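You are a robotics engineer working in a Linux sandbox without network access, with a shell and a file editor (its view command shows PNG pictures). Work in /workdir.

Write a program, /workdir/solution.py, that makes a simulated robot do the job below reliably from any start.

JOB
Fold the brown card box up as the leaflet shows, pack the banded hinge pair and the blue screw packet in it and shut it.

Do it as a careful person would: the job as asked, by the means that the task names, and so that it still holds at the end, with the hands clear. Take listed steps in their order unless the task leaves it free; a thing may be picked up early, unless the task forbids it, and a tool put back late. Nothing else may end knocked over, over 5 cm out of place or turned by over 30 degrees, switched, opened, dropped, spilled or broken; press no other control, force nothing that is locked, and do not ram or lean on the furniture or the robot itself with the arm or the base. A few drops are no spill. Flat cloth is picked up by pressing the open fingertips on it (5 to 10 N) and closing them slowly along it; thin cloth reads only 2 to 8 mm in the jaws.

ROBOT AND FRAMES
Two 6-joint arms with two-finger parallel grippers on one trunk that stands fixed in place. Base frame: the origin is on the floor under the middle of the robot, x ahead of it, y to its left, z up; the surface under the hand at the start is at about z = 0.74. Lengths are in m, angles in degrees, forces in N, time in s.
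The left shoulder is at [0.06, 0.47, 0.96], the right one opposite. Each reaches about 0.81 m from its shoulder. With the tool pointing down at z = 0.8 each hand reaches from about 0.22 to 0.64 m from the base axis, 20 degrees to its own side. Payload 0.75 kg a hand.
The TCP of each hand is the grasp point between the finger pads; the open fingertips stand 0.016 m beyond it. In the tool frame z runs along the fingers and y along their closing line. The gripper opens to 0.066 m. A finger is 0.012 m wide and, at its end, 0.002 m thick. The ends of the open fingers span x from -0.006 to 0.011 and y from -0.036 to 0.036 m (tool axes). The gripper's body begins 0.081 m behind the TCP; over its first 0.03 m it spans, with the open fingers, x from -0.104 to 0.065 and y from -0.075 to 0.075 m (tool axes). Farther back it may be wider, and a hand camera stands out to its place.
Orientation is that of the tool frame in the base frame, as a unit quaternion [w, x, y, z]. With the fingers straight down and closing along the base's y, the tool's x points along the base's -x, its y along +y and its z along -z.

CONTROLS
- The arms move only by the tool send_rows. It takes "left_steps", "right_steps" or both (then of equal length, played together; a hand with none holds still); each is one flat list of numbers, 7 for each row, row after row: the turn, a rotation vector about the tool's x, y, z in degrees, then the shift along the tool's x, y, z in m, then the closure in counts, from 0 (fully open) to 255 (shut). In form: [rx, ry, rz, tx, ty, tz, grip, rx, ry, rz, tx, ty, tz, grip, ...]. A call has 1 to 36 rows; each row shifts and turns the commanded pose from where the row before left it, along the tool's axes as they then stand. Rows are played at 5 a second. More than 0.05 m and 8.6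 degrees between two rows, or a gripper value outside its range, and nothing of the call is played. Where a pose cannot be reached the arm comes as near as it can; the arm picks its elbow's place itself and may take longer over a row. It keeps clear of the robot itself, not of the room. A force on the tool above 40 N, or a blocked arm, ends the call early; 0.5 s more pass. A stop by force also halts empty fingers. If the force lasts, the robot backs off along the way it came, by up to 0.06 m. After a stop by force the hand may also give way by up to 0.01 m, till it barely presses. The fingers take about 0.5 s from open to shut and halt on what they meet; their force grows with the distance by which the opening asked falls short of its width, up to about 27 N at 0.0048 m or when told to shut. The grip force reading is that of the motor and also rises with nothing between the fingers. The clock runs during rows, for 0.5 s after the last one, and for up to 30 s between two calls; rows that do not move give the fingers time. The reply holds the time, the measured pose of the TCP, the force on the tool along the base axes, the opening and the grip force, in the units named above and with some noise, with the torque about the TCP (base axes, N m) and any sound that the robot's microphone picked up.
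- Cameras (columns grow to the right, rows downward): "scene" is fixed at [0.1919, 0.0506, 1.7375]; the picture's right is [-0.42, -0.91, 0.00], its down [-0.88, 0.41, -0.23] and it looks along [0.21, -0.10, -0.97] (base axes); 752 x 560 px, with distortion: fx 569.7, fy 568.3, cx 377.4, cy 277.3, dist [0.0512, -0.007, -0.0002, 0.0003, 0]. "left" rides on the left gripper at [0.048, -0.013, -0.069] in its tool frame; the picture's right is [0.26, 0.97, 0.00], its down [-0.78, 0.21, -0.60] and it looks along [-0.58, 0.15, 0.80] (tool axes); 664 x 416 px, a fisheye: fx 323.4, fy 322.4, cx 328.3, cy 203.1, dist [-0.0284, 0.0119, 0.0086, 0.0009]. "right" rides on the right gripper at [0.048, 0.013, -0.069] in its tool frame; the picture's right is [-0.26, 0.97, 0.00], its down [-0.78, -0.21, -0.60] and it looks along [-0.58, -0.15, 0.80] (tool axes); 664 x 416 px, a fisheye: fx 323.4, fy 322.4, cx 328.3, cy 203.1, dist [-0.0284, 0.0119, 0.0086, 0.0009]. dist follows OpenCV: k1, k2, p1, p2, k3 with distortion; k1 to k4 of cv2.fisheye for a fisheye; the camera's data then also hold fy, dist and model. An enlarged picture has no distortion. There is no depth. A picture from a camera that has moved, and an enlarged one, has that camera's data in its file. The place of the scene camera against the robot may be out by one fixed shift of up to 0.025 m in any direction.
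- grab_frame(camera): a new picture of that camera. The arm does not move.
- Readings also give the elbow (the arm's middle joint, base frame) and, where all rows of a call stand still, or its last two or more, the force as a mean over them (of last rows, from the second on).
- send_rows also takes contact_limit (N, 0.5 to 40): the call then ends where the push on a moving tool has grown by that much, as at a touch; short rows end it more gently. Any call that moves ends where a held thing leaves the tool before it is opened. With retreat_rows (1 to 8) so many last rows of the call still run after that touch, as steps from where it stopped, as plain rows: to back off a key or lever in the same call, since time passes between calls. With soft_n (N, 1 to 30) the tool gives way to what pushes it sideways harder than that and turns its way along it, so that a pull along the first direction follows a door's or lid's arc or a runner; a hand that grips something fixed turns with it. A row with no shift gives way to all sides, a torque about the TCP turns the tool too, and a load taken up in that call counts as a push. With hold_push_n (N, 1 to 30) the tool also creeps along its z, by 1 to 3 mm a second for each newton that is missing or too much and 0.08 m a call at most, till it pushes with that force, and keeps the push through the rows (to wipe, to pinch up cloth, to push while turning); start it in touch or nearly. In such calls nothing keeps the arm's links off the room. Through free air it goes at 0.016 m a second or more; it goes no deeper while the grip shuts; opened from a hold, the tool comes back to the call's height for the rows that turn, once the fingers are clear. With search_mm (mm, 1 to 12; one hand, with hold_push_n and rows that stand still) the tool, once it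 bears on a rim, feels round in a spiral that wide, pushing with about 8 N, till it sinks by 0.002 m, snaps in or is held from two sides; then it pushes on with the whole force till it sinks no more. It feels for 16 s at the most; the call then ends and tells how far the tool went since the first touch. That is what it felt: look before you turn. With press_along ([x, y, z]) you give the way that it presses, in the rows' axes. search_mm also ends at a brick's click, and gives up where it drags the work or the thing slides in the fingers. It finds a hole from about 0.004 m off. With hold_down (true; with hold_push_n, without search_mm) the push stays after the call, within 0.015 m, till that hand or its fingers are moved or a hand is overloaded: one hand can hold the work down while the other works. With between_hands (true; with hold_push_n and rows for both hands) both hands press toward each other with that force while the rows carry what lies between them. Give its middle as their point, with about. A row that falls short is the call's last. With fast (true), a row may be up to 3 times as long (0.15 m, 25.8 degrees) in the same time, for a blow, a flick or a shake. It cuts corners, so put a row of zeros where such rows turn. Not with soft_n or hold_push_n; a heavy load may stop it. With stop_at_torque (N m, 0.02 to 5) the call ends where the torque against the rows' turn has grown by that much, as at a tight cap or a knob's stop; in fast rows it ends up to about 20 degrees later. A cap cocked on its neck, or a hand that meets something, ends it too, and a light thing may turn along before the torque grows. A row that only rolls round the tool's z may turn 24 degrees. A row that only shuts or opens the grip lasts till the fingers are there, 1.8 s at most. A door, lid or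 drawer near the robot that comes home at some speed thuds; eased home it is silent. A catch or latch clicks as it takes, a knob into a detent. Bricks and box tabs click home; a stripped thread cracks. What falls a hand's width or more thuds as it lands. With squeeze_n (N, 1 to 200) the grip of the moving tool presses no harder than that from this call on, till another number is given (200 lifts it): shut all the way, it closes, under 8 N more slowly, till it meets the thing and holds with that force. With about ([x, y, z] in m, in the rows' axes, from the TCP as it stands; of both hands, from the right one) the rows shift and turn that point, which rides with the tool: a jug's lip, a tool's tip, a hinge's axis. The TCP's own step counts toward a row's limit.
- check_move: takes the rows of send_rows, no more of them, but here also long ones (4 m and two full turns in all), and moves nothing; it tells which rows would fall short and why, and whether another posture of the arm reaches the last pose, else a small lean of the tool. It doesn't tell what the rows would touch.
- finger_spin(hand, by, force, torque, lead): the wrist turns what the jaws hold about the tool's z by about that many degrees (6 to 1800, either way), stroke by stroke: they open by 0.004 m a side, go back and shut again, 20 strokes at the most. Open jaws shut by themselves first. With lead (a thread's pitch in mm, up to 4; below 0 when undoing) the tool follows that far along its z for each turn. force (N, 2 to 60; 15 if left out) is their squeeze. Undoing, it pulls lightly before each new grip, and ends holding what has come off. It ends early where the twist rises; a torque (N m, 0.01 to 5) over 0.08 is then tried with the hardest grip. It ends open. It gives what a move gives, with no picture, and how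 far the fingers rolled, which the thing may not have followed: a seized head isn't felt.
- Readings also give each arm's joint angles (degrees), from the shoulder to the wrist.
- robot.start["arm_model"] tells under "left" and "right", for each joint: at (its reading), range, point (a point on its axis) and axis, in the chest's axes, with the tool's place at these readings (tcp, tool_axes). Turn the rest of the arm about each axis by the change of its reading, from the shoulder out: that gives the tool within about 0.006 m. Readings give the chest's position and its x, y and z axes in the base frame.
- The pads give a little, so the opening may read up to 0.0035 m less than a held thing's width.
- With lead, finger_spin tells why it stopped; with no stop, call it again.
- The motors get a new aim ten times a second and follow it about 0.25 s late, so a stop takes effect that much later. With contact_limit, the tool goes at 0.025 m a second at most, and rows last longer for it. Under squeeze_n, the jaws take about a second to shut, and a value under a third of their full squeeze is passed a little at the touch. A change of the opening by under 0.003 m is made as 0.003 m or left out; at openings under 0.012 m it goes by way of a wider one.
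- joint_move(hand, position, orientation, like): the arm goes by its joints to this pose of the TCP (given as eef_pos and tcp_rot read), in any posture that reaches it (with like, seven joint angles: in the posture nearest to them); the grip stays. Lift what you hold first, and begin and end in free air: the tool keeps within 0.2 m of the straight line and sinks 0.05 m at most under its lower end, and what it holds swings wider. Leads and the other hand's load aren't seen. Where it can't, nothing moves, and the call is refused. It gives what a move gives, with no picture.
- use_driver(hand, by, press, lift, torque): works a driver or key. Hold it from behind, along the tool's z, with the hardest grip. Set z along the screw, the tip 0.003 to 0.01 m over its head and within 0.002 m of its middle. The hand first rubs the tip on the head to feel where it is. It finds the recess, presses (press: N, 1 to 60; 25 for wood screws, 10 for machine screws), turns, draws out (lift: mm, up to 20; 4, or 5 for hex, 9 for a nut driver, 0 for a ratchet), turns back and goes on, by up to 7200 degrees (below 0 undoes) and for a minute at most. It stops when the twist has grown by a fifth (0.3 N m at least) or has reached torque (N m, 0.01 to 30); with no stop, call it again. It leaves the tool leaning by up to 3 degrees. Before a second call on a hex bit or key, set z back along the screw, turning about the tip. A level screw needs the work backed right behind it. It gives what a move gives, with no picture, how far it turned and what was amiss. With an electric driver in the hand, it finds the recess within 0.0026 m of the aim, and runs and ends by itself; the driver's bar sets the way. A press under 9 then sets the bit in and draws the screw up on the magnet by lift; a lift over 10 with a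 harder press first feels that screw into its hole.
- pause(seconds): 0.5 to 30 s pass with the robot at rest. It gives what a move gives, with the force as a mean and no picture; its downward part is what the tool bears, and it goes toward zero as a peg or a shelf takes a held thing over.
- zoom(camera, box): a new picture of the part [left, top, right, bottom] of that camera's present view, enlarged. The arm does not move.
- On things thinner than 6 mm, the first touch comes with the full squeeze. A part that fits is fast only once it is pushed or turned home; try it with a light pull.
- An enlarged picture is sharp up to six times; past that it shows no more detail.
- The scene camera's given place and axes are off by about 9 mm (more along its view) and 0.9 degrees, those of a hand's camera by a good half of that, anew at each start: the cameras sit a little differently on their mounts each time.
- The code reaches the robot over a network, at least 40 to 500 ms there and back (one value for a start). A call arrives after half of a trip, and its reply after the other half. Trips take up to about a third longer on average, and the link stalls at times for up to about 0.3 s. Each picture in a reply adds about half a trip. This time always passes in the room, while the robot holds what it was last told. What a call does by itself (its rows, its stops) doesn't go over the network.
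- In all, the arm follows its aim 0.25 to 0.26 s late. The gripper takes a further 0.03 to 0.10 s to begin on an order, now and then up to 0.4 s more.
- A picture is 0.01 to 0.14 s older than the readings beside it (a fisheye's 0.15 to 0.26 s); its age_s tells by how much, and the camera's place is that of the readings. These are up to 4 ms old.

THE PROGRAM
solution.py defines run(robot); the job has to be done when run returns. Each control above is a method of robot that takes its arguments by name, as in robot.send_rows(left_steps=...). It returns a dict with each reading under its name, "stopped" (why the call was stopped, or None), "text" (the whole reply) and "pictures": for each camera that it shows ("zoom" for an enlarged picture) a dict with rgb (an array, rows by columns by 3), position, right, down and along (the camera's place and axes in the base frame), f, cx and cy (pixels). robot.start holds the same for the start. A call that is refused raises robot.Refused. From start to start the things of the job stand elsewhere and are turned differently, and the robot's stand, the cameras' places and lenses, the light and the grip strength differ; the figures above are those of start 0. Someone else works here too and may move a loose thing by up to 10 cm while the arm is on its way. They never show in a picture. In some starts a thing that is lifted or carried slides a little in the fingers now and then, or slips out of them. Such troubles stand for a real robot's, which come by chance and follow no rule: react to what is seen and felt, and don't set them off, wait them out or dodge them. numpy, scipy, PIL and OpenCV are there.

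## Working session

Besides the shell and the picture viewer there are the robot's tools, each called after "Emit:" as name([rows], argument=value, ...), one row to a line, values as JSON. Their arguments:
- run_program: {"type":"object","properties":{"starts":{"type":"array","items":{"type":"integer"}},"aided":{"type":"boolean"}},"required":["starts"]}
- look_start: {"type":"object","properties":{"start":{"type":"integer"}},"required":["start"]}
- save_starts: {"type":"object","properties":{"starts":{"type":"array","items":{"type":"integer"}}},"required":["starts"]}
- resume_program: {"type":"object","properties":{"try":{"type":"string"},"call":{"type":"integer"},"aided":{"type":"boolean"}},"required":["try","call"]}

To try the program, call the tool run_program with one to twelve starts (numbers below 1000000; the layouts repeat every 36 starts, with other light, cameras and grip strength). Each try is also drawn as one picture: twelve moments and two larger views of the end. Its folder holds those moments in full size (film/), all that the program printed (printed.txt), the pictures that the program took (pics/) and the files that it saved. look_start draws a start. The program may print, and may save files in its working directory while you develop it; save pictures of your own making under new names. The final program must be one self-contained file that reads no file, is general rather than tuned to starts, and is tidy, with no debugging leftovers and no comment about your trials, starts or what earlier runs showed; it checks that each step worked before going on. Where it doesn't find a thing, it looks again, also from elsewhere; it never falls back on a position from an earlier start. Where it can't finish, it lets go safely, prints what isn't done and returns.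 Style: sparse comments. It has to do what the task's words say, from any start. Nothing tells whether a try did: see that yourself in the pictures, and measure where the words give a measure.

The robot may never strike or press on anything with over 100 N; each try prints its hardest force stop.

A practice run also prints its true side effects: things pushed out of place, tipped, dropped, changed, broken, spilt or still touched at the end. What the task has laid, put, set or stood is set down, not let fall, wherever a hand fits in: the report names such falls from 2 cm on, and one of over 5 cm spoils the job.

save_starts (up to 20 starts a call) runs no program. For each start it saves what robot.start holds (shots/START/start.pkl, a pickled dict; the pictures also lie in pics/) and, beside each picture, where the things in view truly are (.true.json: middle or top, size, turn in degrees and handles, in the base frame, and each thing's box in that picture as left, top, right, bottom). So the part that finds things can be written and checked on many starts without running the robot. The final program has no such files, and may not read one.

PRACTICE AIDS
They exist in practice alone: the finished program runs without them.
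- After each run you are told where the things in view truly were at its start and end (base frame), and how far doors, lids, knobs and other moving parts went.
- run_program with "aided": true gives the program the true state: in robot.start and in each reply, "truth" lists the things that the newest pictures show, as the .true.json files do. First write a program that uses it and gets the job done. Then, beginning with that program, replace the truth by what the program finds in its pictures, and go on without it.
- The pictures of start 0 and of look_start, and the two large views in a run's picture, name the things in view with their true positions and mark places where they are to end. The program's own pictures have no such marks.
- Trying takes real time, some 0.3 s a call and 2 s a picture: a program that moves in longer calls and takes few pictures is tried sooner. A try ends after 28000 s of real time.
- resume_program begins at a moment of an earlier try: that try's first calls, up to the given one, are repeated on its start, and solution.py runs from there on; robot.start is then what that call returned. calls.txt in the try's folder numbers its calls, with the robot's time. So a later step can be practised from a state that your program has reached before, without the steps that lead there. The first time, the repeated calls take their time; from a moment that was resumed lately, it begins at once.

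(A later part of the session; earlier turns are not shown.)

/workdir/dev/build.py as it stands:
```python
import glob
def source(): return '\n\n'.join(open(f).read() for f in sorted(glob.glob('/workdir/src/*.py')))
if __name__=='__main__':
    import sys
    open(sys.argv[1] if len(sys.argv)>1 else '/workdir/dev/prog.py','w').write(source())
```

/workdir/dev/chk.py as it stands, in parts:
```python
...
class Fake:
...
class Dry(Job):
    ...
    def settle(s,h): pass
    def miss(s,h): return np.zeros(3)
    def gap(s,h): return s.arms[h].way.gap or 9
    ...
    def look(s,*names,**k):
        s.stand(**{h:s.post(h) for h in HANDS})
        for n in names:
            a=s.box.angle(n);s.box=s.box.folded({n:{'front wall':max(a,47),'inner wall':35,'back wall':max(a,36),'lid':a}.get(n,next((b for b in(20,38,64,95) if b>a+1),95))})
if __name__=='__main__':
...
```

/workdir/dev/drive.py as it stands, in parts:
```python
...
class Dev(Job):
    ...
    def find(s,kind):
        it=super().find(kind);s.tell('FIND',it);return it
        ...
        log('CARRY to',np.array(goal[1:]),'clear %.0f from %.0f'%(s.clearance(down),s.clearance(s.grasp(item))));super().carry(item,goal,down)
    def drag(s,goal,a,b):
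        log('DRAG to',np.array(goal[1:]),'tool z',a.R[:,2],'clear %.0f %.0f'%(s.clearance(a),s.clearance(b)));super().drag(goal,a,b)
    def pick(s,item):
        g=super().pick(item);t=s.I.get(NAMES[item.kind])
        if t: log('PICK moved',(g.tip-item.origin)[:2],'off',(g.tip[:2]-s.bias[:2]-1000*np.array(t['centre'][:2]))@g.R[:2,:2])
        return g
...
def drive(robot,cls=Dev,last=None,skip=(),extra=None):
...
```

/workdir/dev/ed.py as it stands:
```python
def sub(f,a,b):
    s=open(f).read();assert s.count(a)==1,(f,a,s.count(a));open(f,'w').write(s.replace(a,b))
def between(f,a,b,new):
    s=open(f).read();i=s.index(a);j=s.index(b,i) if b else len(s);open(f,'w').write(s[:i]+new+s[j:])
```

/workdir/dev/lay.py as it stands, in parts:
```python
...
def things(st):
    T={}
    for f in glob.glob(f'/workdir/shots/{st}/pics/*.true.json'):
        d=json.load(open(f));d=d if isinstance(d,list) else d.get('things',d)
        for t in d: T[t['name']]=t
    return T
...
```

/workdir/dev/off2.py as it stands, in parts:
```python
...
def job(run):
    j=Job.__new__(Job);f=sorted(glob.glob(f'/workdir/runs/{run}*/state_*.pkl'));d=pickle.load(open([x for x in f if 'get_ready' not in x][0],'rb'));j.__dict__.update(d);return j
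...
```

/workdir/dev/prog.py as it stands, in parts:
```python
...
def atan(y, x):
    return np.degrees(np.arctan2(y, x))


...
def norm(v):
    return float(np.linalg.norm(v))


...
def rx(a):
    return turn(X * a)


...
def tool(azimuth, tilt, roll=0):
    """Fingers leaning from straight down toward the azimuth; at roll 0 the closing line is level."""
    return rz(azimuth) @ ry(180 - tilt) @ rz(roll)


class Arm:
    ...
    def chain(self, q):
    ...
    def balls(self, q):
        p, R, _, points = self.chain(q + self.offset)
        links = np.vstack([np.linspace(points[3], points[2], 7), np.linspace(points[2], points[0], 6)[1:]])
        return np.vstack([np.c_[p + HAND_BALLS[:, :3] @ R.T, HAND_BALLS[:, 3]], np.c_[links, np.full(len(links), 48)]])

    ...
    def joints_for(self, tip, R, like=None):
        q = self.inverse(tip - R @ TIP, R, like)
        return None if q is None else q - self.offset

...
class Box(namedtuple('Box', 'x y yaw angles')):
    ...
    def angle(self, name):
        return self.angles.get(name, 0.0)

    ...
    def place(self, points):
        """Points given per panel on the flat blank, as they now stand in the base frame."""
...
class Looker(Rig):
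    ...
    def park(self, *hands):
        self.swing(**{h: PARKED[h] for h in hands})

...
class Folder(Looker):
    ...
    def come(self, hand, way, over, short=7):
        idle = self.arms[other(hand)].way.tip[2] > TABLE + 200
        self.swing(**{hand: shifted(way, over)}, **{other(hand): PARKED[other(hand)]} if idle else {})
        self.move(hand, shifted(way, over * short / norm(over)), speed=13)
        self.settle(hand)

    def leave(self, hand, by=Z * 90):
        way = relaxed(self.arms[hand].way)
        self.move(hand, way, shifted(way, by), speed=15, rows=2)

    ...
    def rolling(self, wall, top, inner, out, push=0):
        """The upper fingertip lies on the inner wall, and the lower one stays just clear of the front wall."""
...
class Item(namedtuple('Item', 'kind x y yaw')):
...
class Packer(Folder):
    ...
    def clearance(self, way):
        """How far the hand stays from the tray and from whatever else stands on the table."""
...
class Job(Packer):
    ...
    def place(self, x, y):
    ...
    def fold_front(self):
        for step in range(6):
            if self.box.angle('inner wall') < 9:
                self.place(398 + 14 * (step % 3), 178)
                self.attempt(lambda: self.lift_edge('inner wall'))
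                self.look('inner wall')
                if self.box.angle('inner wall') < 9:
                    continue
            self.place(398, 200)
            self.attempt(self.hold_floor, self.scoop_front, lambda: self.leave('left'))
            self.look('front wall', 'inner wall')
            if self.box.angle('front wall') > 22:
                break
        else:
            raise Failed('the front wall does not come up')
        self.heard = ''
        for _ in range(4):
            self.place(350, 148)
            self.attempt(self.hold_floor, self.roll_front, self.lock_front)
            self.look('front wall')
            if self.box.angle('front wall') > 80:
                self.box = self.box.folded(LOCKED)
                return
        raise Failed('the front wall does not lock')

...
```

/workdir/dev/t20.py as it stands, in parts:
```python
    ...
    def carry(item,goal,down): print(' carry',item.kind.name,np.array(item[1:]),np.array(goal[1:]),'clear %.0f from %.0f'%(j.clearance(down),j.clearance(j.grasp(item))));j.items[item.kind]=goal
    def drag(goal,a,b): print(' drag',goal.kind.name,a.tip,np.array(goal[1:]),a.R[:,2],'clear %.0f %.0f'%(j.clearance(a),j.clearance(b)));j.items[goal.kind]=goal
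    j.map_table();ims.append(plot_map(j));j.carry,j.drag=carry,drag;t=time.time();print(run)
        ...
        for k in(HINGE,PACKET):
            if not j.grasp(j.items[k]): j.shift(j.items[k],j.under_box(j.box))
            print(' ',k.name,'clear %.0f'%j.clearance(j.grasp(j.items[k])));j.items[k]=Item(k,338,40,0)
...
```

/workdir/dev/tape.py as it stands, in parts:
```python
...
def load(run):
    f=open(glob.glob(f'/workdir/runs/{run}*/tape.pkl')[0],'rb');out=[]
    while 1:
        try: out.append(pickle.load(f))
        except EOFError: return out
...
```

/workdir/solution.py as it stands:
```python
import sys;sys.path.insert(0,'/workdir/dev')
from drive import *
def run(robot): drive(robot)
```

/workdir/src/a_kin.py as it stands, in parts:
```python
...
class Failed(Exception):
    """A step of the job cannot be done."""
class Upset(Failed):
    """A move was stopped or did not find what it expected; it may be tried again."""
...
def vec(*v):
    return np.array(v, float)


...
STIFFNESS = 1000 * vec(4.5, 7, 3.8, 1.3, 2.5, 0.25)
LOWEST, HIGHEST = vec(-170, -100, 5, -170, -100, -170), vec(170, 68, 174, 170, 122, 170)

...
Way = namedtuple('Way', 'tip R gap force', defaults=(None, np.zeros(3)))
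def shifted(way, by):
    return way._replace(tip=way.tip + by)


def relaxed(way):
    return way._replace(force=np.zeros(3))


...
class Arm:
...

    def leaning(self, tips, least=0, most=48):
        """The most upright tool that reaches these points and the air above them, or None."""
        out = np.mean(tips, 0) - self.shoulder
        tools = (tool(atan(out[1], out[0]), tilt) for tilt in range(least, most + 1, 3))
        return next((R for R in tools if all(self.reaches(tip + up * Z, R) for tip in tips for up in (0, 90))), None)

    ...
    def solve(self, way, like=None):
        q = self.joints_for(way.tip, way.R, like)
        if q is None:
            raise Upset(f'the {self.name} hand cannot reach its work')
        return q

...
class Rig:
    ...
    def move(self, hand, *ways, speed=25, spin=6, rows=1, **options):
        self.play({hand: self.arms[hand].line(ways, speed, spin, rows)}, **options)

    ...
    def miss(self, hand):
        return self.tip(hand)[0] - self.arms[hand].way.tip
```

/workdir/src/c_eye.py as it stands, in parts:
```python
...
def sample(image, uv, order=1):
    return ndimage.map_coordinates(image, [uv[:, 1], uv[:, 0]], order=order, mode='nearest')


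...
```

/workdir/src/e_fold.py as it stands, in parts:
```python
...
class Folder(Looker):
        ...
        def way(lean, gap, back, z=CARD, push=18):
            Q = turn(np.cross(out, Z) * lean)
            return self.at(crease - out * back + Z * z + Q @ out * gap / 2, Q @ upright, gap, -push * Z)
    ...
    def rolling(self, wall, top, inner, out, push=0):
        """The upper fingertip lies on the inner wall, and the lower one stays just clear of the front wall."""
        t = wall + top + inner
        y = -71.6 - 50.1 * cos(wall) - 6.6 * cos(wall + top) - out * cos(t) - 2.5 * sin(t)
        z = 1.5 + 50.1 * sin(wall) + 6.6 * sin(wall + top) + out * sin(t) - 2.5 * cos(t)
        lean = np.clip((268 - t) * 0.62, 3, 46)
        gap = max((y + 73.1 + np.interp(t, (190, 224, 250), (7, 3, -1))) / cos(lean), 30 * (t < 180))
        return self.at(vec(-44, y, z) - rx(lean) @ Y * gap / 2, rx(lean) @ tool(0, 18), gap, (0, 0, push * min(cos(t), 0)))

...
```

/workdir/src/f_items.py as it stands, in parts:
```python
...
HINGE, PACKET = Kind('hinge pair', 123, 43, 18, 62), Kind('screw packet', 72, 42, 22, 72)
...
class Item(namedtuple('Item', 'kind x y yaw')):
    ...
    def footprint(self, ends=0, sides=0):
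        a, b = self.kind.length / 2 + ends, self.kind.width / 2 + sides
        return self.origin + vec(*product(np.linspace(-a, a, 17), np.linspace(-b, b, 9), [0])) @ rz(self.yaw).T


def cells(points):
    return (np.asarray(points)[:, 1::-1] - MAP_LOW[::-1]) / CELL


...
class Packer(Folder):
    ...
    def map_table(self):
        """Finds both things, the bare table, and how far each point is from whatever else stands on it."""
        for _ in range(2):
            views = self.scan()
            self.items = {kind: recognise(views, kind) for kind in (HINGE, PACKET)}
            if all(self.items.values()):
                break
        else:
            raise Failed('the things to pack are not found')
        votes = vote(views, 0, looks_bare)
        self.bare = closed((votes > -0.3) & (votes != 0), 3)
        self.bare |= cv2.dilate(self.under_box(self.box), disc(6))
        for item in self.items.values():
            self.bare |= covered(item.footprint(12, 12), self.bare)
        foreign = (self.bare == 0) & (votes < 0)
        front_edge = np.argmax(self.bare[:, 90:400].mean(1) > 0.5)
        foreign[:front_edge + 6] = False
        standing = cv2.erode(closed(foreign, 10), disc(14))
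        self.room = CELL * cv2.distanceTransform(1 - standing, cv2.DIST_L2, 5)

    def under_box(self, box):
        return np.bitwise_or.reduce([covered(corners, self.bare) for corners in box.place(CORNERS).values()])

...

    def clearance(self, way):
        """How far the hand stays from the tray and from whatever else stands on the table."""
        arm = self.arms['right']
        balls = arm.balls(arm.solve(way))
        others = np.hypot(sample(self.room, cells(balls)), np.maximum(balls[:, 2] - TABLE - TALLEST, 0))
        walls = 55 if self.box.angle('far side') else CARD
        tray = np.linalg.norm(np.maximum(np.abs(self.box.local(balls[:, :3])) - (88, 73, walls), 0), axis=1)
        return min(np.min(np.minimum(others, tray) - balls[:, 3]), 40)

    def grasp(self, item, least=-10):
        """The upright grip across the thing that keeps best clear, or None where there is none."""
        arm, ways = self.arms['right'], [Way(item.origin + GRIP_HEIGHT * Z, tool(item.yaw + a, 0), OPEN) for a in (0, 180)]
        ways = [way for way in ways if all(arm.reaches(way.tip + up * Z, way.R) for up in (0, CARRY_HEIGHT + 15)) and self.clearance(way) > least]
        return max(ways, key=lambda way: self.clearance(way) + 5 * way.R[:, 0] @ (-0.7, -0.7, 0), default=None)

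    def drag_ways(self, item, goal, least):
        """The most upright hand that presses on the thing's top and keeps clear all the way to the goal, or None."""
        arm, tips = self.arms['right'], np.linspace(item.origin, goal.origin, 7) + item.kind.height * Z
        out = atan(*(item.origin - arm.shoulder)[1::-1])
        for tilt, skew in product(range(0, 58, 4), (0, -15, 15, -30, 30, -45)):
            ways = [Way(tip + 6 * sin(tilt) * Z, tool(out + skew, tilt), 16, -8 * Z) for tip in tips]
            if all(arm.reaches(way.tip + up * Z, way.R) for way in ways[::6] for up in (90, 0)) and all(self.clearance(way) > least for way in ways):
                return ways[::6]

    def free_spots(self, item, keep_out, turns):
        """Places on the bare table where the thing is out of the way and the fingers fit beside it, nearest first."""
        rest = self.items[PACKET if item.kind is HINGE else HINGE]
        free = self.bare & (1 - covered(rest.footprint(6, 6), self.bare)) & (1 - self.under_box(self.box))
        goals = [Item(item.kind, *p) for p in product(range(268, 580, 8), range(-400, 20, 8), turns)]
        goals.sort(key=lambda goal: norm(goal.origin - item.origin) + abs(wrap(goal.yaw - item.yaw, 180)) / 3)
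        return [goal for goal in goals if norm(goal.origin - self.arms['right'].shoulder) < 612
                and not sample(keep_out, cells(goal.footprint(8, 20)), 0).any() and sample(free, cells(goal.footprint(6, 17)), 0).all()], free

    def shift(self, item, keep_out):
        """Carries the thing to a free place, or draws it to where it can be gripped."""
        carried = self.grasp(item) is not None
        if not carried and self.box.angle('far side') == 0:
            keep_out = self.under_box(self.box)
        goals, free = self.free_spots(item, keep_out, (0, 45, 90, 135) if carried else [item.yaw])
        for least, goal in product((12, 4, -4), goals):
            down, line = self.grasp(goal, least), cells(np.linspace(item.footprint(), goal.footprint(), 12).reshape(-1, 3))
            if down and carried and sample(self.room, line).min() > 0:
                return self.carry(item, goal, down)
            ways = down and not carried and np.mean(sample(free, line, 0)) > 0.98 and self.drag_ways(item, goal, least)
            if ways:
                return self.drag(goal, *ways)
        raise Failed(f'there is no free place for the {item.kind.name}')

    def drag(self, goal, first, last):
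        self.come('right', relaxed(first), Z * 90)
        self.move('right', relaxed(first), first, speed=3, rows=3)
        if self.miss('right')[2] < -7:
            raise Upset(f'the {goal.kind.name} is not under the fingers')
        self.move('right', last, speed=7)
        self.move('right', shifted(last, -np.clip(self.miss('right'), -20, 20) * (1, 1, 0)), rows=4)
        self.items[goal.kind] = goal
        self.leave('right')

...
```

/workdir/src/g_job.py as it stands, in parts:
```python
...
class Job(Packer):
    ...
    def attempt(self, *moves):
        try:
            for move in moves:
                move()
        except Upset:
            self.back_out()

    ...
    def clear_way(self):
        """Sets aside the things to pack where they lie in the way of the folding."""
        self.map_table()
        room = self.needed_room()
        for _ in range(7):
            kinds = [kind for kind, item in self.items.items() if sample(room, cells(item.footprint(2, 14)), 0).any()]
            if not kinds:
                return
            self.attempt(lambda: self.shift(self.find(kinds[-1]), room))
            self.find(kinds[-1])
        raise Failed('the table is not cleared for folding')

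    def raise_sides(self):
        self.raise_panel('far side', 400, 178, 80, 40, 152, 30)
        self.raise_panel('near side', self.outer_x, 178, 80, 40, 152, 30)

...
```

View /tmp/a.png

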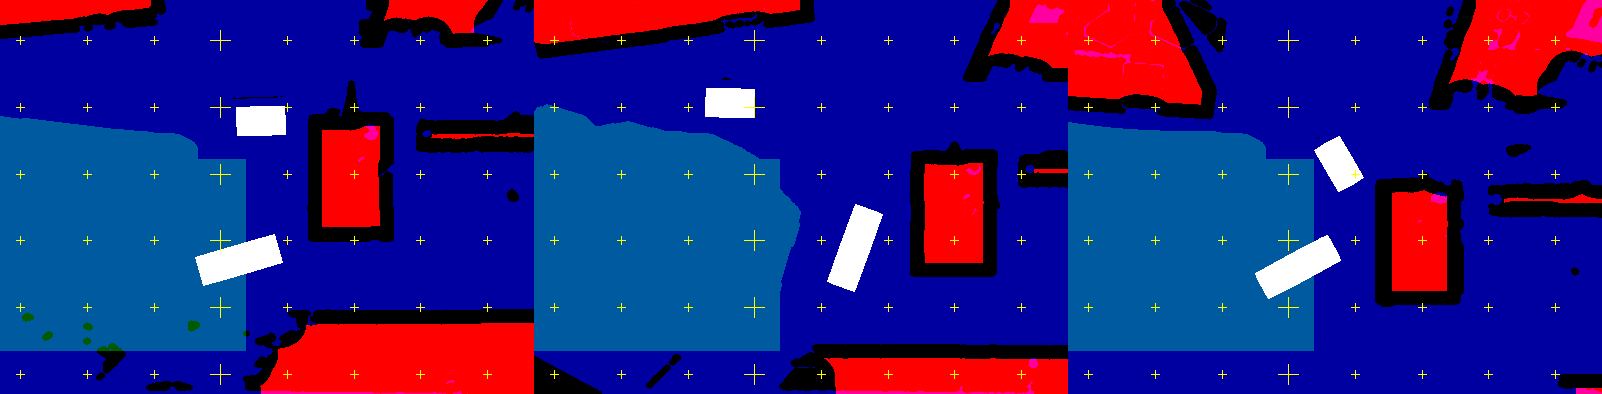

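```bash
cd /workdir/dev; cat > t21.py <<'E'
from off2 import *
j=job('040_start12');j.__dict__.update(pickle.load(open('/workdir/runs/040_start12/state_raise_sides.pkl','rb')))
j.box=Box(338,52,2,{**LOCKED,'far side':90,'near side':90,'back wall':33,'near wing':95,'far wing':95,**{n:90 for n in PANELS if 'ear' in n}})
arm=j.arms['right'];it=j.items[PACKET];print(it[1:],j.bias,arm.offset)
for skew in(0,-15,15):
  for tilt in range(36,75,4):
    R=tool(atan(*(it.origin-arm.shoulder)[1::-1])+skew,tilt);tip=it.origin+27*Z;o=[]
    for up in(0,40,90):
        q=arm.joints_for(tip+up*Z,R);o.append(None if q is None else round(norm(arm.chain(q)[3][3]-arm.shoulder)))
    q=arm.joints_for(tip,R)
    if q is not None: b=arm.balls(q);print(skew,tilt,o,q.round(),'low',(b[1:,2]-b[1:,3]-TABLE).min().round(),'clear',round(j.clearance(Way(tip,R))))
E
python t21.py; python - <<'E'
import sys;sys.path.insert(0,'/workdir/dev')
from lay import *
for st in range(36):
    T=things(st);p=np.array(T['blue screw packet']['centre'][:2])*1000 if 'blue screw packet' in T else None
    h=np.array(T['banded hinge pair']['centre'][:2])*1000
    d=lambda p:round(float(np.hypot(p[0]-60,p[1]+470)))
    if p is not None and max(d(p),d(h))>575: print(st,p.round(),d(p),d(h),end=' | ')
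E
```

```text
(np.float64(603.5), np.float64(37.0), 88) [-0.3 -1.1 -0.5] [-0.2  0.  -0.1 -0.2  1.1  2.4]
0 44 [596, 595, 598] [43. 72. 32.  0. 31. -2.] low 30.0 clear 37
0 48 [586, 585, 586] [43. 69. 40.  0. 22. -2.] low 23.0 clear 37
0 52 [578, 575, 576] [43. 67. 46.  0. 13. -2.] low 16.0 clear 37
0 56 [570, 567, 566] [43. 66. 51.  0.  6. -2.] low 9.0 clear 37
0 60 [564, 559, 558] [  43.   66.   54.  180.   -1. -182.] low 1.0 clear 37
0 64 [559, 553, 550] [  43.   66.   57.  180.    6. -182.] low -6.0 clear 37
0 68 [555, 549, 544] [  43.   67.   59. -180.   12.  178.] low -13.0 clear 37
0 72 [553, 545, 540] [  43.   68.   60.  180.   18. -182.] low -21.0 clear 37
-15 44 [603, 601, 604] [ 47.  76.  23. -20.  39.  27.] low 30.0 clear 37
-15 48 [593, 591, 593] [ 47.  72.  35. -28.  29.  36.] low 23.0 clear 37
-15 52 [585, 582, 583] [ 48.  70.  41. -40.  23.  47.] low 16.0 clear 37
-15 56 [578, 574, 574] [ 48.  68.  46. -56.  18.  64.] low 9.0 clear 37
-15 60 [572, 568, 566] [ 48.  68.  50. -78.  16.  85.] low 1.0 clear 37
-15 64 [567, 562, 559] [ 48.  68.  52. -99.  17. 106.] low -6.0 clear 30
-15 68 [564, 558, 554] [  49.   69.   54. -116.   20.  123.] low -13.0 clear 19
-15 72 [562, 555, 549] [  49.   70.   55. -127.   24.  134.] low -21.0 clear 10
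15 44 [603, 601, 604] [ 40.  76.  23.  20.  39. -32.] low 30.0 clear 37
15 48 [593, 591, 593] [ 39.  72.  35.  29.  29. -41.] low 23.0 clear 37
15 52 [585, 582, 583] [ 39.  70.  41.  40.  23. -52.] low 16.0 clear 37
15 56 [578, 574, 574] [ 39.  68.  46.  57.  18. -69.] low 9.0 clear 37
15 60 [572, 568, 566] [ 38.  68.  50.  78.  16. -90.] low 1.0 clear 37
15 64 [567, 562, 559] [  38.   68.   52.   99.   17. -111.] low -6.0 clear 34
15 68 [564, 558, 554] [  38.   69.   54.  116.   20. -128.] low -13.0 clear 25
15 72 [562, 555, 549] [  38.   70.   55.  128.   24. -139.] low -21.0 clear 16
1 [ 598. -180.] 611 462 | 3 [ 638. -119.] 676 452 | 5 [ 592. -145.] 623 432 | 7 [ 628. -122.] 666 512 | 9 [628. -76.] 691 517 | 10 [ 566. -101.] 626 421 | 11 [584. -62.] 664 538 | 12 [606.  37.] 745 459 | 13 [326. -44.] 502 601 | 15 [561. -28.] 668 552 | 17 [526. -80.] 608 502 | 19 [ 555. -139.] 595 583 | 20 [ 616. -124.] 655 390 | 21 [ 574. -100.] 633 425 | 22 [ 636. -220.] 628 337 | 23 [ 552. -152.] 586 404 | 24 [ 586. -177.] 602 416 | 25 [490. -56.] 597 440 | 27 [511. -75.] 600 543 | 28 [ 531. -117.] 589 453 | 30 [ 554. -116.] 608 352 | 31 [379. -63.] 517 590 | 32 [ 604. -105.] 655 496 | 33 [ 618. -204.] 618 471 | 34 [ 591. -163.] 613 527 | 35 [548. -44.] 648 508 | 
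```

```bash
cd /workdir; python - <<'E'
import sys;sys.path.insert(0,'dev')
from ed import *
f='src/f_items.py'
between(f,"    def drag_ways(","    def free_spots(",'''    def drag_ways(self, item, goal, least):
        """Ways that press on the thing's top, as upright as the reach allows, and keep clear all the way to the goal; or None."""
        arm, tips = self.arms['right'], np.linspace(item.origin, goal.origin, 7) + item.kind.height * Z
        for skew in (0, -15, 15, -30, 30, -45):
            tools = [arm.leaning([tip], 0, 57, skew) for tip in tips]
            if all(R is not None for R in tools):
                ways = [Way(tip + 6 * norm(R[:2, 2]) * Z, R, 16, -8 * Z) for tip, R in zip(tips, tools)]
                if all(self.clearance(way) > least for way in ways):
                    return ways

''')
sub('src/a_kin.py',"def leaning(self, tips, least=0, most=48):","def leaning(self, tips, least=0, most=48, skew=0):")
sub('src/a_kin.py',"tool(atan(out[1], out[0]), tilt)","tool(atan(out[1], out[0]) + skew, tilt)")
sub(f,"self.drag(goal, *ways)","self.drag(goal, ways)")
between(f,"    def drag(self","    def pick(",'''    def drag(self, goal, ways):
        self.come('right', relaxed(ways[0]), Z * 90)
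        self.move('right', relaxed(ways[0]), ways[0], speed=3, rows=3)
        if self.miss('right')[2] < -7:
            raise Upset(f'the {goal.kind.name} is not under the fingers')
        self.move('right', *ways[1:], speed=7, spin=3)
        self.move('right', shifted(ways[-1], -np.clip(self.miss('right'), -20, 20) * (1, 1, 0)), rows=4)
        self.items[goal.kind] = goal
        self.leave('right')

''')
between(f,"        foreign = (self.bare","        standing =",'''        front_edge = np.argmax(self.bare[:, 50:220].mean(1) > 0.4)
        foreign = (self.bare == 0) & (votes < 0)
        foreign[:front_edge + 6] = self.bare[:front_edge] = 0
''')
sub(f,"        foreign[:front_edge + 6] = self.bare[:front_edge] = 0\n","        foreign[:front_edge + 6], self.bare[:front_edge] = False, 0\n")
sub(f,"""        if not carried and self.box.angle('far side') == 0:
            keep_out = self.under_box(self.box)
        goals, free = self.free_spots(item, keep_out, (0, 45, 90, 135) if carried else [item.yaw])
""","""        goals, free = self.free_spots(item, keep_out * carried, (0, 45, 90, 135) if carried else [item.yaw])
""")
sub(f,"""        raise Failed(f'there is no free place""","""        raise Upset(f'there is no free place""")
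g='src/g_job.py'
between(g,"        for _ in range(7):\n            kinds","    def raise_sides",'''        for _, kind in product(range(3), (HINGE, PACKET)):
            if sample(room, cells(self.items[kind].footprint(2, 14)), 0).any():
                self.attempt(lambda: self.shift(self.find(kind), room))
                self.find(kind)

''')
d='dev/drive.py'
sub(d,"def drag(s,goal,a,b):\n","def drag(s,goal,W):\n        a,b=W[0],W[-1]\n")
sub(d,"super().drag(goal,a,b)","super().drag(goal,W)")
sub('dev/t20.py',"def drag(goal,a,b): ","def drag(goal,W): a,b=W[0],W[-1];")
E
python dev/build.py; cd dev; python t20.py 040_start11 040_start12 040_start27
```

```text
040_start11
 carry hinge pair [371.  -27.5 106. ] [372 -88   0] clear 21 from 37
 pack
  hinge pair clear 21
 drag screw packet [579.5 -60.5 764.7] [460 -64  92] [ 0.4  0.1 -0.9] clear 5 10
  screw packet clear 11
 3s
040_start12
 pack
  hinge pair clear 27
 FAILED there is no free place for the screw packet
 27s
040_start27
 carry hinge pair [360.5 -14.  118. ] [284 -88   0] clear 13 from 37
 drag screw packet [515.  -75.5 762.9] [468 -72  30] [ 0.1  0.1 -1. ] clear 25 16
 carry screw packet [468 -72  30] [ 556 -192   45] clear 15 from 16
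 pack
  hinge pair clear 13
  screw packet clear 15
 3s
```

```bash
cd /workdir/dev; cat > t21.py <<'E'
from off2 import *
j=job('040_start12');j.__dict__.update(pickle.load(open('/workdir/runs/040_start12/state_raise_sides.pkl','rb')))
j.box=Box(338,52,2,{**LOCKED,'far side':90,'near side':90,'back wall':33,'near wing':95,'far wing':95,**{n:90 for n in PANELS if 'ear' in n}})
arm=j.arms['right'];it=j.items[PACKET];g=Item(PACKET,476,-80,88)
for tip in np.linspace(it.origin,g.origin,7)+22*Z:
    R=arm.leaning([tip],0,57);print(tip,None if R is None else (R[:,2],j.clearance(Way(tip+6*norm(R[:2,2])*Z,R))))
R=tool(43,48)
for up in(0,90): print(arm.joints_for(it.origin+(22+up)*Z,R))
E
python t21.py
```

```text
[603.5  37.  762. ] None
[582.2  17.5 762. ] (array([ 0.5,  0.5, -0.7]), np.float64(37.0))
[561.  -2. 762.] (array([ 0.4,  0.3, -0.9]), np.float64(37.0))
[539.8 -21.5 762. ] (array([ 0.3,  0.2, -0.9]), np.float64(37.0))
[518.5 -41.  762. ] (array([ 0.2,  0.2, -1. ]), np.float64(37.0))
[497.2 -60.5 762. ] (array([ 0.1,  0.1, -1. ]), np.float64(37.0))
[476. -80. 762.] (array([ 0.,  0., -1.]), np.float64(37.0))
[43.3 69.6 40.   0.1 21.3 -2.4]
[43.3 60.4 40.8  0.2 29.7 -2.4]
```

```bash
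cd /workdir/dev; python - <<'E'
import pickle
S=pickle.load(open('/workdir/shots/12/start.pkl','rb'));m=S['arm_model']['right']
print({k:(v if k!='joints' else [(x['at'],x['range']) for x in v]) for k,v in m.items()} if isinstance(m,dict) else m)
E
```

```text
{'at': [60.86, 19.74, 0.0, 62.56, 0.02, 98.57, 60.76], 'range': [[-175.0, 175.0], [-104.0, 70.0], [0.0, 0.0], [2.0, 178.0], [-175.0, 175.0], [-105.0, 126.0], [-175.0, 175.0]], 'point': [[0.06, -0.47, -0.0481], [0.06, -0.47, 0.0], [0.06, -0.47, 0.0], [0.1366, -0.3326, 0.2623], [0.2332, -0.1595, 0.2891], [0.2814, -0.0729, 0.3025], [0.2806, -0.0743, 0.1978]], 'axis': [[0.0, 0.0, 1.0], [-0.8734, 0.487, 0.0], [0.0, 0.0, 0.0], [-0.8734, 0.487, 0.0], [0.4826, 0.8655, 0.1341], [-0.8734, 0.487, 0.0003], [-0.0075, -0.013, -0.9999]], 'slides': [False, False, False, False, False, False, False], 'tcp': [0.28, -0.0755, 0.1028], 'tool_axes': [[-1.0, -0.0008, 0.0067], [-0.0009, 0.9999, -0.0129], [-0.0067, -0.013, -0.9999]]}
```

```bash
cd /workdir; python - <<'E'
import sys;sys.path.insert(0,'dev')
from ed import *
f='src/f_items.py'
sub('src/a_kin.py',"vec(170, 68, 174,","vec(170, 69, 174,")
sub(f,"""    def clearance(self, way):""","""    def clearance(self, way, hand='right'):""")
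sub(f,"""        arm = self.arms['right']
        balls = arm.balls(arm.solve(way))""","""        arm = self.arms[hand]
        balls = arm.balls(arm.solve(way))""")
sub(f,"def drag_ways(self, item, goal, least):","def drag_ways(self, hand, item, goal, least):")
sub(f,"arm, tips = self.arms['right'], np.linspace","arm, tips = self.arms[hand], np.linspace")
sub(f,"if all(self.clearance(way) > least for way in ways):","if all(self.clearance(way, hand) > least for way in ways):")
between(f,"        for least, goal in product((12","    def pick(",'''        for least, goal in product((12, 4, -4), goals if carried or self.drag_ways('right', item, item, -4) else []):
            down, line = self.grasp(goal, least), cells(np.linspace(item.footprint(), goal.footprint(), 12).reshape(-1, 3))
            if down and carried and sample(self.room, line).min() > 0:
                return self.carry(item, goal, down)
            ways = down and not carried and np.mean(sample(free, line, 0)) > 0.98 and self.drag_ways('right', item, goal, least)
            if ways:
                return self.drag('right', goal, ways)
        for goal in goals:
            nearer = norm(item.origin - self.arms['right'].shoulder) - norm(goal.origin - self.arms['right'].shoulder)
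            ways = not carried and nearer > 50 and self.drag_ways('left', item, goal, 12)
            if ways:
                return self.drag('left', goal, ways)
        raise Upset(f'there is no free place for the {item.kind.name}')

    def drag(self, hand, goal, ways):
        self.come(hand, relaxed(ways[0]), Z * 90)
        self.move(hand, relaxed(ways[0]), ways[0], speed=3, rows=3)
        if self.miss(hand)[2] < -7:
            raise Upset(f'the {goal.kind.name} is not under the fingers')
        self.move(hand, *ways[1:], speed=7, spin=3)
        self.move(hand, shifted(ways[-1], -np.clip(self.miss(hand), -20, 20) * (1, 1, 0)), rows=4)
        self.items[goal.kind] = goal
        self.leave(hand)
        self.park(hand)

''')
sub(f,"product(range(268, 580, 8), range(-400, 20, 8), turns)","product(range(268, 620, 8), range(-400, 60, 8), turns)")
sub(f,"""if norm(goal.origin - self.arms['right'].shoulder) < 612
                and not sample(keep_out, cells(goal.footprint(8, 20)), 0).any() and sample""","""if not sample(keep_out, cells(goal.footprint(8, 20)), 0).any()
                and sample""")
sub(f,"""            down, line = self.grasp(goal, least), cells(np.linspace(item.footprint(), goal.footprint(), 12).reshape(-1, 3))
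""","""            down = self.grasp(goal, least) if self.grasp(goal._replace(x=goal.x + 8, y=goal.y + 8), -99) else None
            line = cells(np.linspace(item.footprint(), goal.footprint(), 12).reshape(-1, 3))
""")
d='dev/drive.py'
sub(d,"def drag(s,goal,W):\n","def drag(s,h,goal,W):\n")
sub(d,"super().drag(goal,W)","super().drag(h,goal,W)")
sub(d,"(s.clearance(a),s.clearance(b))","(s.clearance(a,h),s.clearance(b,h)),h")
sub('dev/t20.py',"def drag(goal,W): ","def drag(h,goal,W): ")
sub('dev/t20.py',"(j.clearance(a),j.clearance(b))","(j.clearance(a,h),j.clearance(b,h)),h")
sub('dev/t20.py',"if not j.grasp(j.items[k]): j.shift","while not j.grasp(j.items[k]): j.shift")
E
python dev/build.py; cd dev; python t20.py 040_start11 040_start12 040_start27; python chk.py 405 2>&1 | tail -40
```

```text
040_start11
 carry hinge pair [371.  -27.5 106. ] [372 -88   0] clear 21 from 37
 pack
  hinge pair clear 21
 drag screw packet [579.5 -60.5 764.7] [460 -64  92] [ 0.4  0.1 -0.9] clear 5 10 right
  screw packet clear 11
 5s
040_start12
 pack
  hinge pair clear 27
 drag screw packet [606.5  37.  765.3] [564   0  88] [ 0.4 -0.3 -0.8] clear 40 40 left
 drag screw packet [564.   0. 765.] [476 -80  88] [ 0.4  0.3 -0.9] clear 37 37 right
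  screw packet clear 37
 2s
040_start27
 carry hinge pair [360.5 -14.  118. ] [284 -88   0] clear 13 from 37
 drag screw packet [515.  -75.5 762.9] [460 -72  30] [ 0.1  0.1 -1. ] clear 25 13 right
 carry screw packet [460 -72  30] [ 556 -184   45] clear 16 from 13
 pack
  hinge pair clear 13
  screw packet clear 16
 4s
## raise_sides 5
let_go 862 ['l jump -15']
let_go 862 ['l jump -15']
let_go 862 ['l jump -16']
## fold_ears 270
fold_ear 920 ['hands 22eye/rail']
## fold_front 394
scoop_front 934 ['r rod 17arm']
scoop_front 935 ['r rod 15arm']
roll_front 953 ['r limit 3q4']
roll_front 954 ['r limit -7q4', 'r q5 3']
roll_front 957 ['r limit -7q4', 'r q5 3']
roll_front 957 ['r limit -10q4', 'r jump -360', 'r q5 3']
roll_front 957 ['r limit -8q4', 'r q5 4']
roll_front 957 ['r limit -8q6', 'r jump -350', 'r q5 2']
roll_front 957 ['r jump -21', 'r q5 8']
lock_front 968 ['hands -18arm/d405']
lock_front 970 ['hands -18arm/d405']
lock_front 972 ['hands -18arm/d405']
lock_front 973 ['hands -18arm/d405']
lock_front 972 ['hands -18arm/d405']
lock_front 973 ['hands -18arm/d405']
lock_front 972 ['hands -18arm/d405']
lock_front 973 ['hands -18arm/d405']
lock_front 972 ['hands -18arm/d405']
lock_front 973 ['hands -18arm/d405']
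lock_front 977 ['hands -18arm/d405']
lock_front 978 ['hands 0rail/d405']
release 822 ['hands 1rail/d405']
release 823 ['hands 1rail/mount']
look 51 ['hands 3rail/rail']
## crease_lid 603
let_go 862 ['l jump -18']
let_go 862 ['l jump -17']
let_go 862 ['l jump -15']
## raise_lid 947
## shut 1003
lid_over 1013 ['r rod 17motor']
lid_over 1015 ['r rod 18motor']
lid_over 1018 ['l table 10rail']
```

```bash
cd /workdir/dev; cat > t22.py <<'E'
from chk import *
j=Dry(Fake());arm=j.arms['right']
for B in[(350,148,0),(340,138,-6),(360,158,6),(340,138,6),(360,158,-6)]:
    j.box=Box(*B,{});print(B)
    W=[j.rolling(37,0,16,30),j.rolling(47,1,18,32),j.rolling(66,1,18,32),j.rolling(85,1,18,32)]+[j.rolling(87+2*(s[0]>30),*s,6) for s in ROLL[::2]]
    W=[shifted(W[0],vec(0,-15,50))]+W;q=None
    for w in W: q=arm.joints_for(w.tip,w.R,q);print('   ',q.round(),round(norm(arm.chain(q)[3][3]-arm.shoulder)),end='')
    print()
E
python t22.py; sed -n 1,200p ../runs/050_start0/log.txt | cut -c1-160 | tail -42; cat ../runs/050_start0/solution.py | head -30
```

```text
(350, 148, 0)
    [ 59.  22. 119. 154.  11. -85.] 358    [ 61.  32. 116. 166.  16. -97.] 371    [ 61.  31. 113. 166.  13. -96.] 381    [ 63.  31. 108. 167.   8. -95.] 403    [ 65.  34. 101. 172.   4. -99.] 429    [  66.   35.   99.  177.    3. -104.] 438    [66. 41. 96.  3. -5. 71.] 448    [ 69.  45.  79. -18.  27.  87.] 502    [ 71.  58.  51. -18.  64.  79.] 570
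(340, 138, -6)
    [  66.   21.  123. -159.   12. -123.] 342    [  67.   30.  119. -164.   19. -117.] 356    [  67.   29.  117. -159.   16. -122.] 366    [  68.   30.  111. -145.   11. -135.] 390    [  69.   33.  104. -125.    9. -155.] 418    [  70.   34.  101. -116.    8. -164.] 428    [  70.   40.   98. -129.   10. -150.] 439    [ 72.  44.  81. -27.  28. 102.] 496    [ 73.  57.  53. -19.  65.  87.] 567
(360, 158, 6)
    [ 54.  25. 113. 114.  14. -53.] 381    [ 55.  34. 110. 134.  17. -73.] 394    [ 56.  33. 108. 128.  15. -66.] 402    [ 59.  34. 103. 116.  11. -52.] 421    [ 61.  36.  97.  99.   8. -32.] 444    [ 62.  37.  94.  91.   8. -24.] 453    [ 62.  43.  92. 112.   8. -45.] 462    [  66.   47.   76.  172.  -27. -110.] 512    [  70.   60.   48.  163.  -63. -110.] 576
(340, 138, 6)
    [ 55.  22. 120. 126.  16. -65.] 353    [ 56.  31. 117. 143.  20. -82.] 366    [ 57.  30. 115. 139.  17. -77.] 374    [ 60.  30. 110. 133.  12. -68.] 394    [ 62.  33. 104. 124.   9. -58.] 417    [ 63.  34. 102. 120.   8. -53.] 426    [ 63.  39.  99. 138.   9. -71.] 435    [  67.   43.   85.  169.  -22. -105.] 485    [  71.   53.   61.  162.  -57. -106.] 550
(360, 158, -6)
    [  64.   24.  116. -160.    9. -124.] 368    [  65.   33.  113. -165.   15. -118.] 382    [  65.   32.  110. -159.   12. -124.] 393    [  67.   33.  104. -139.    8. -143.] 417    [  68.   36.   97. -104.    6. -177.] 444    [ 68.  38.  94. -91.   6. 170.] 454    [68. 43. 91. 69. -7. 10.] 464    [ 70.  49.  73. 158. -32. -83.] 521    [ 72.  65.  36. 162. -72. -97.] 592
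334 hold/sw |l e[-1,-3,0] F[1,0,2] w18/0 |r e[1,1,-1] F[3,2,0] w66/0 nbe90 ns80 fw46 fbe90 nfe89 fs85 wt2 iw16 ffe93 @356,147,-1.4
335 hold/mo |l e[2,0,1] F[-2,1,2] w1/0 @356,147,-1.4
336 hold/mo |l e[-2,1,-1] F[3,-1,21] w1/0 @356,147,-1.4
337 roll_front/sw |r e[2,0,-3] F[-1,-3,1] w30/0 @356,147,-1.4
338 roll_front/mo |r e[0,1,0] F[-2,-3,2] w30/0 @356,147,-1.4
339 roll_front/mo |r e[0,-1,0] F[-1,-5,2] w30/0 fw86 @356,147,-1.4
340 roll_front/mo |r e[-1,-4,-5] F[-1,-4,2] w30/0 fw91 wt5 iw18 @356,147,-1.4
341 roll_front/mo |r e[-2,-3,-1] F[1,-4,5] w46/1 nfe94 wt15 iw33 ffe99 @356,147,-1.4
342 roll_front/mo |r e[-2,0,1] F[1,-1,8] w54/3 wt31 iw42 @356,147,-1.4
345 roll_front/mo |r e[-1,2,4] F[1,-2,8] w47/3 wt37 iw68 ffe94 @356,147,-1.4 !row 29 (right hand): SLIP !row 1 (right hand): SLIP
347 roll_front/mo |r e[-1,1,1] F[-1,3,5] w31/3 ns84 fw88 nfe89 wt34 iw101 ffe89 @356,147,-1.4 !row 6 (right hand): SLIP
348 roll_front/mo |r e[-1,0,3] F[-2,-6,6] w21/13 wt39 iw112 @356,147,-1.4
349 roll_front/mo |r e[-1,1,4] F[-5,-12,7] w13/9 ns87 fs87 wt48 iw121 @356,147,-1.4
350 roll_front/mo |r e[-1,1,3] F[-4,-10,7] w12/8 fw90 @356,147,-1.4
351 lock_front/mo |l e[-1,0,-1] F[3,-3,-4] w1/0 @356,148,-1.4
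352 lock_front/mo |l e[0,-1,1] F[-2,1,1] w1/0 wt53 @357,150,-1.4
353 lock_front/mo |l e[0,0,0] F[-4,2,2] w1/0 @357,150,-1.4
354 lock_front/mo |l e[1,1,1] F[8,-8,24] w1/0 wt74 iw106 @357,150,-1.3
355 lock_front/mo |r e[-1,-1,-4] F[0,5,1] w16/1 wt79 iw100 @356,150,-1.3 !heard: click, click
356 lock_front/mo |r e[-2,1,-4] F[2,2,0] w9/16 @355,150,-1.1
357 lock_front/mo |l e[0,2,0] F[8,-8,32] w1/0 @355,150,-0.7
358 lock_front/mo |r e[-2,-1,-4] F[-2,-2,1] w15/0 @355,150,-0.7
359 lock_front/mo |r e[-3,0,-4] F[1,6,5] w9/15 @354,149,-0.2
360 lock_front/mo |l e[0,2,0] F[7,-7,34] w1/0 @354,150,0.0
361 lock_front/mo |r e[-3,-1,-5] F[0,1,1] w15/0 @353,150,0.0
362 lock_front/mo |r e[-3,0,-5] F[-1,0,1] w9/9 wt81 @353,150,0.2
363 lock_front/mo |l e[-2,-1,-1] F[3,-1,-4] w1/0 @353,150,0.2
364 lock_front/mo |l e[-1,-2,-2] F[3,-2,-4] w1/0 @353,150,0.2
365 release/mo |r e[-3,-1,-5] F[0,-1,0] w34/0 @353,150,0.2
366 release/mo |r e[-1,2,1] F[-1,-1,-3] w34/0 @353,150,0.2
367 look/st |l e[-2,-1,0] F[2,1,0] w66/0 |r e[-1,2,-1] F[3,3,0] w66/0 @353,150,0.2
LOOK 370 t1000 [-0.4 -0.5 -0.5] fw90+2  agree 0.69
import sys;sys.path.insert(0,'/workdir/dev')
from exp import *
@guarded
def run(robot):
    j=resumed(robot);j.heard=''
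    j.attempt(j.hold_floor,j.roll_front,j.lock_front)
    j.look('front wall')
    pickle.dump({**{k:v for k,v in j.__dict__.items() if k not in('robot','views','I','reading','looks','heard')},'box':tuple(j.box)},open(f'state_crease_lid.pkl','wb'))
```

```bash
cd /workdir; python - <<'E'
import sys;sys.path.insert(0,'dev')
from ed import *
sub('src/e_fold.py',"rx(lean) @ tool(0, 18), gap,","rx(lean) @ tool(0, np.interp(lean, (8, 34), (18, -4))), gap,")
sub('dev/chk.py',"    def miss(s,h)","    def tip(s,h): return s.arms[h].way[:2]\n    def miss(s,h)")
sub('dev/t22.py',"ROLL[::2]","ROLL[2:]")
sub('dev/t22.py',"print('   ',q.round(),","print(' ',q[3:].round(),")
sub('dev/chk.py',"{'front wall':max(a,47),'inner wall':35,","{'front wall':max(a,47),'inner wall':17,")
sub('dev/chk.py',"for b in(20,38,64,95)","for b in(42,64,95)")
E
python dev/build.py; cd dev; python t22.py;  python chk.py 405 fold_front 2>&1 | uniq
```

```text
(350, 148, 0)
  [ 76.  33. -16.] 401  [ 85.  31. -26.] 412  [ 81.  31. -20.] 420  [ 74.  30. -10.] 441  [68. 30. -2.] 464  [71. 29. -3.] 481  [55. 29. 12.] 495  [14. 36. 54.] 521  [-11.  49.  76.] 544  [-18.  64.  79.] 570
(340, 138, -6)
  [ 87.  25. -21.] 371  [102.  25. -35.] 382  [ 96.  24. -28.] 392  [ 86.  23. -15.] 414  [77. 22. -4.] 440  [81. 21. -8.] 459  [59. 22. 14.] 474  [ 9. 32. 66.] 506  [-14.  49.  86.] 537  [-19.  65.  87.] 567
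(360, 158, 6)
  [ 67.  41. -12.] 436  [ 73.  38. -19.] 446  [ 70.  38. -15.] 453  [66. 38. -7.] 471  [62. 38. -0.] 491  [63. 36. -1.] 507  [51. 38. 11.] 519  [18. 41. 44.] 538  [-8. 49. 66.] 554  [-17.  63.  70.] 576
(340, 138, 6)
  [ 71.  39. -17.] 408  [ 78.  37. -26.] 418  [ 75.  37. -21.] 425  [ 71.  36. -13.] 443  [67. 36. -6.] 463  [69. 34. -8.] 479  [56. 34.  5.] 491  [19. 36. 43.] 511  [-9. 44. 69.] 527  [-18.  57.  74.] 550
(360, 158, -6)
  [ 81.  26. -13.] 399  [ 93.  25. -26.] 410  [ 87.  24. -19.] 420  [77. 24. -6.] 442  [68. 24.  5.] 468  [70. 23.  3.] 486  [51. 25. 23.] 501  [ 9. 37. 65.] 533  [-13.  54.  83.] 563  [-18.  72.  83.] 592
## fold_front 5
scoop_front 934 ['r rod 17arm']
scoop_front 935 ['r rod 15arm']
roll_front 953 ['r rod 16rail']
lock_front 968 ['hands 21rail/rail']
lock_front 970 ['hands 21rail/rail']
lock_front 972 ['hands 22rail/rail']
lock_front 973 ['hands 23rail/rail']
lock_front 972 ['hands 23rail/rail']
lock_front 973 ['hands 23rail/rail']
lock_front 972 ['hands 23rail/rail']
lock_front 973 ['hands 23rail/rail']
lock_front 972 ['hands 23rail/rail']
lock_front 973 ['hands 23rail/rail']
lock_front 977 ['hands 21rail/rail']
```

```bash
cd /workdir; python - <<'E'
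import sys;sys.path.insert(0,'dev')
from ed import *
sub('src/g_job.py',"self.place(350, 148)","self.place(346, 144)")
E
python dev/build.py; cp dev/prog.py /tmp/prog_053.py; cat > dev/sum.py <<'E'
"""Dev only: the notable lines of a run's logs."""
import sys,glob,re
for d in sorted(glob.glob(f'/workdir/runs/{sys.argv[1]}*')):
    try: L=open(d+'/log.txt').read().split('\n')
    except OSError: continue
    o=[]
    for l in L:
        if l.startswith('##'): o.append('#%s:%s'%(l.split()[1][:9],l.split()[2]))
        elif l.startswith('CAL'): o.append('CAL'+l[l.index(']')+1:].strip())
        elif l.startswith(('ATTEMPT','FAILED','PICK','DRAG','CARRY')) or 'BAD' in l: o.append('\n   '+re.sub(' +',' ',l)[:110])
        elif 'thud' in l or 'crack' in l: o.append('\n   '+l[:160])
    print(d.split('/')[-1],*o,'|',open(d+'/printed.txt').read().strip()[-200:])
E
```

```text
(no output)
```

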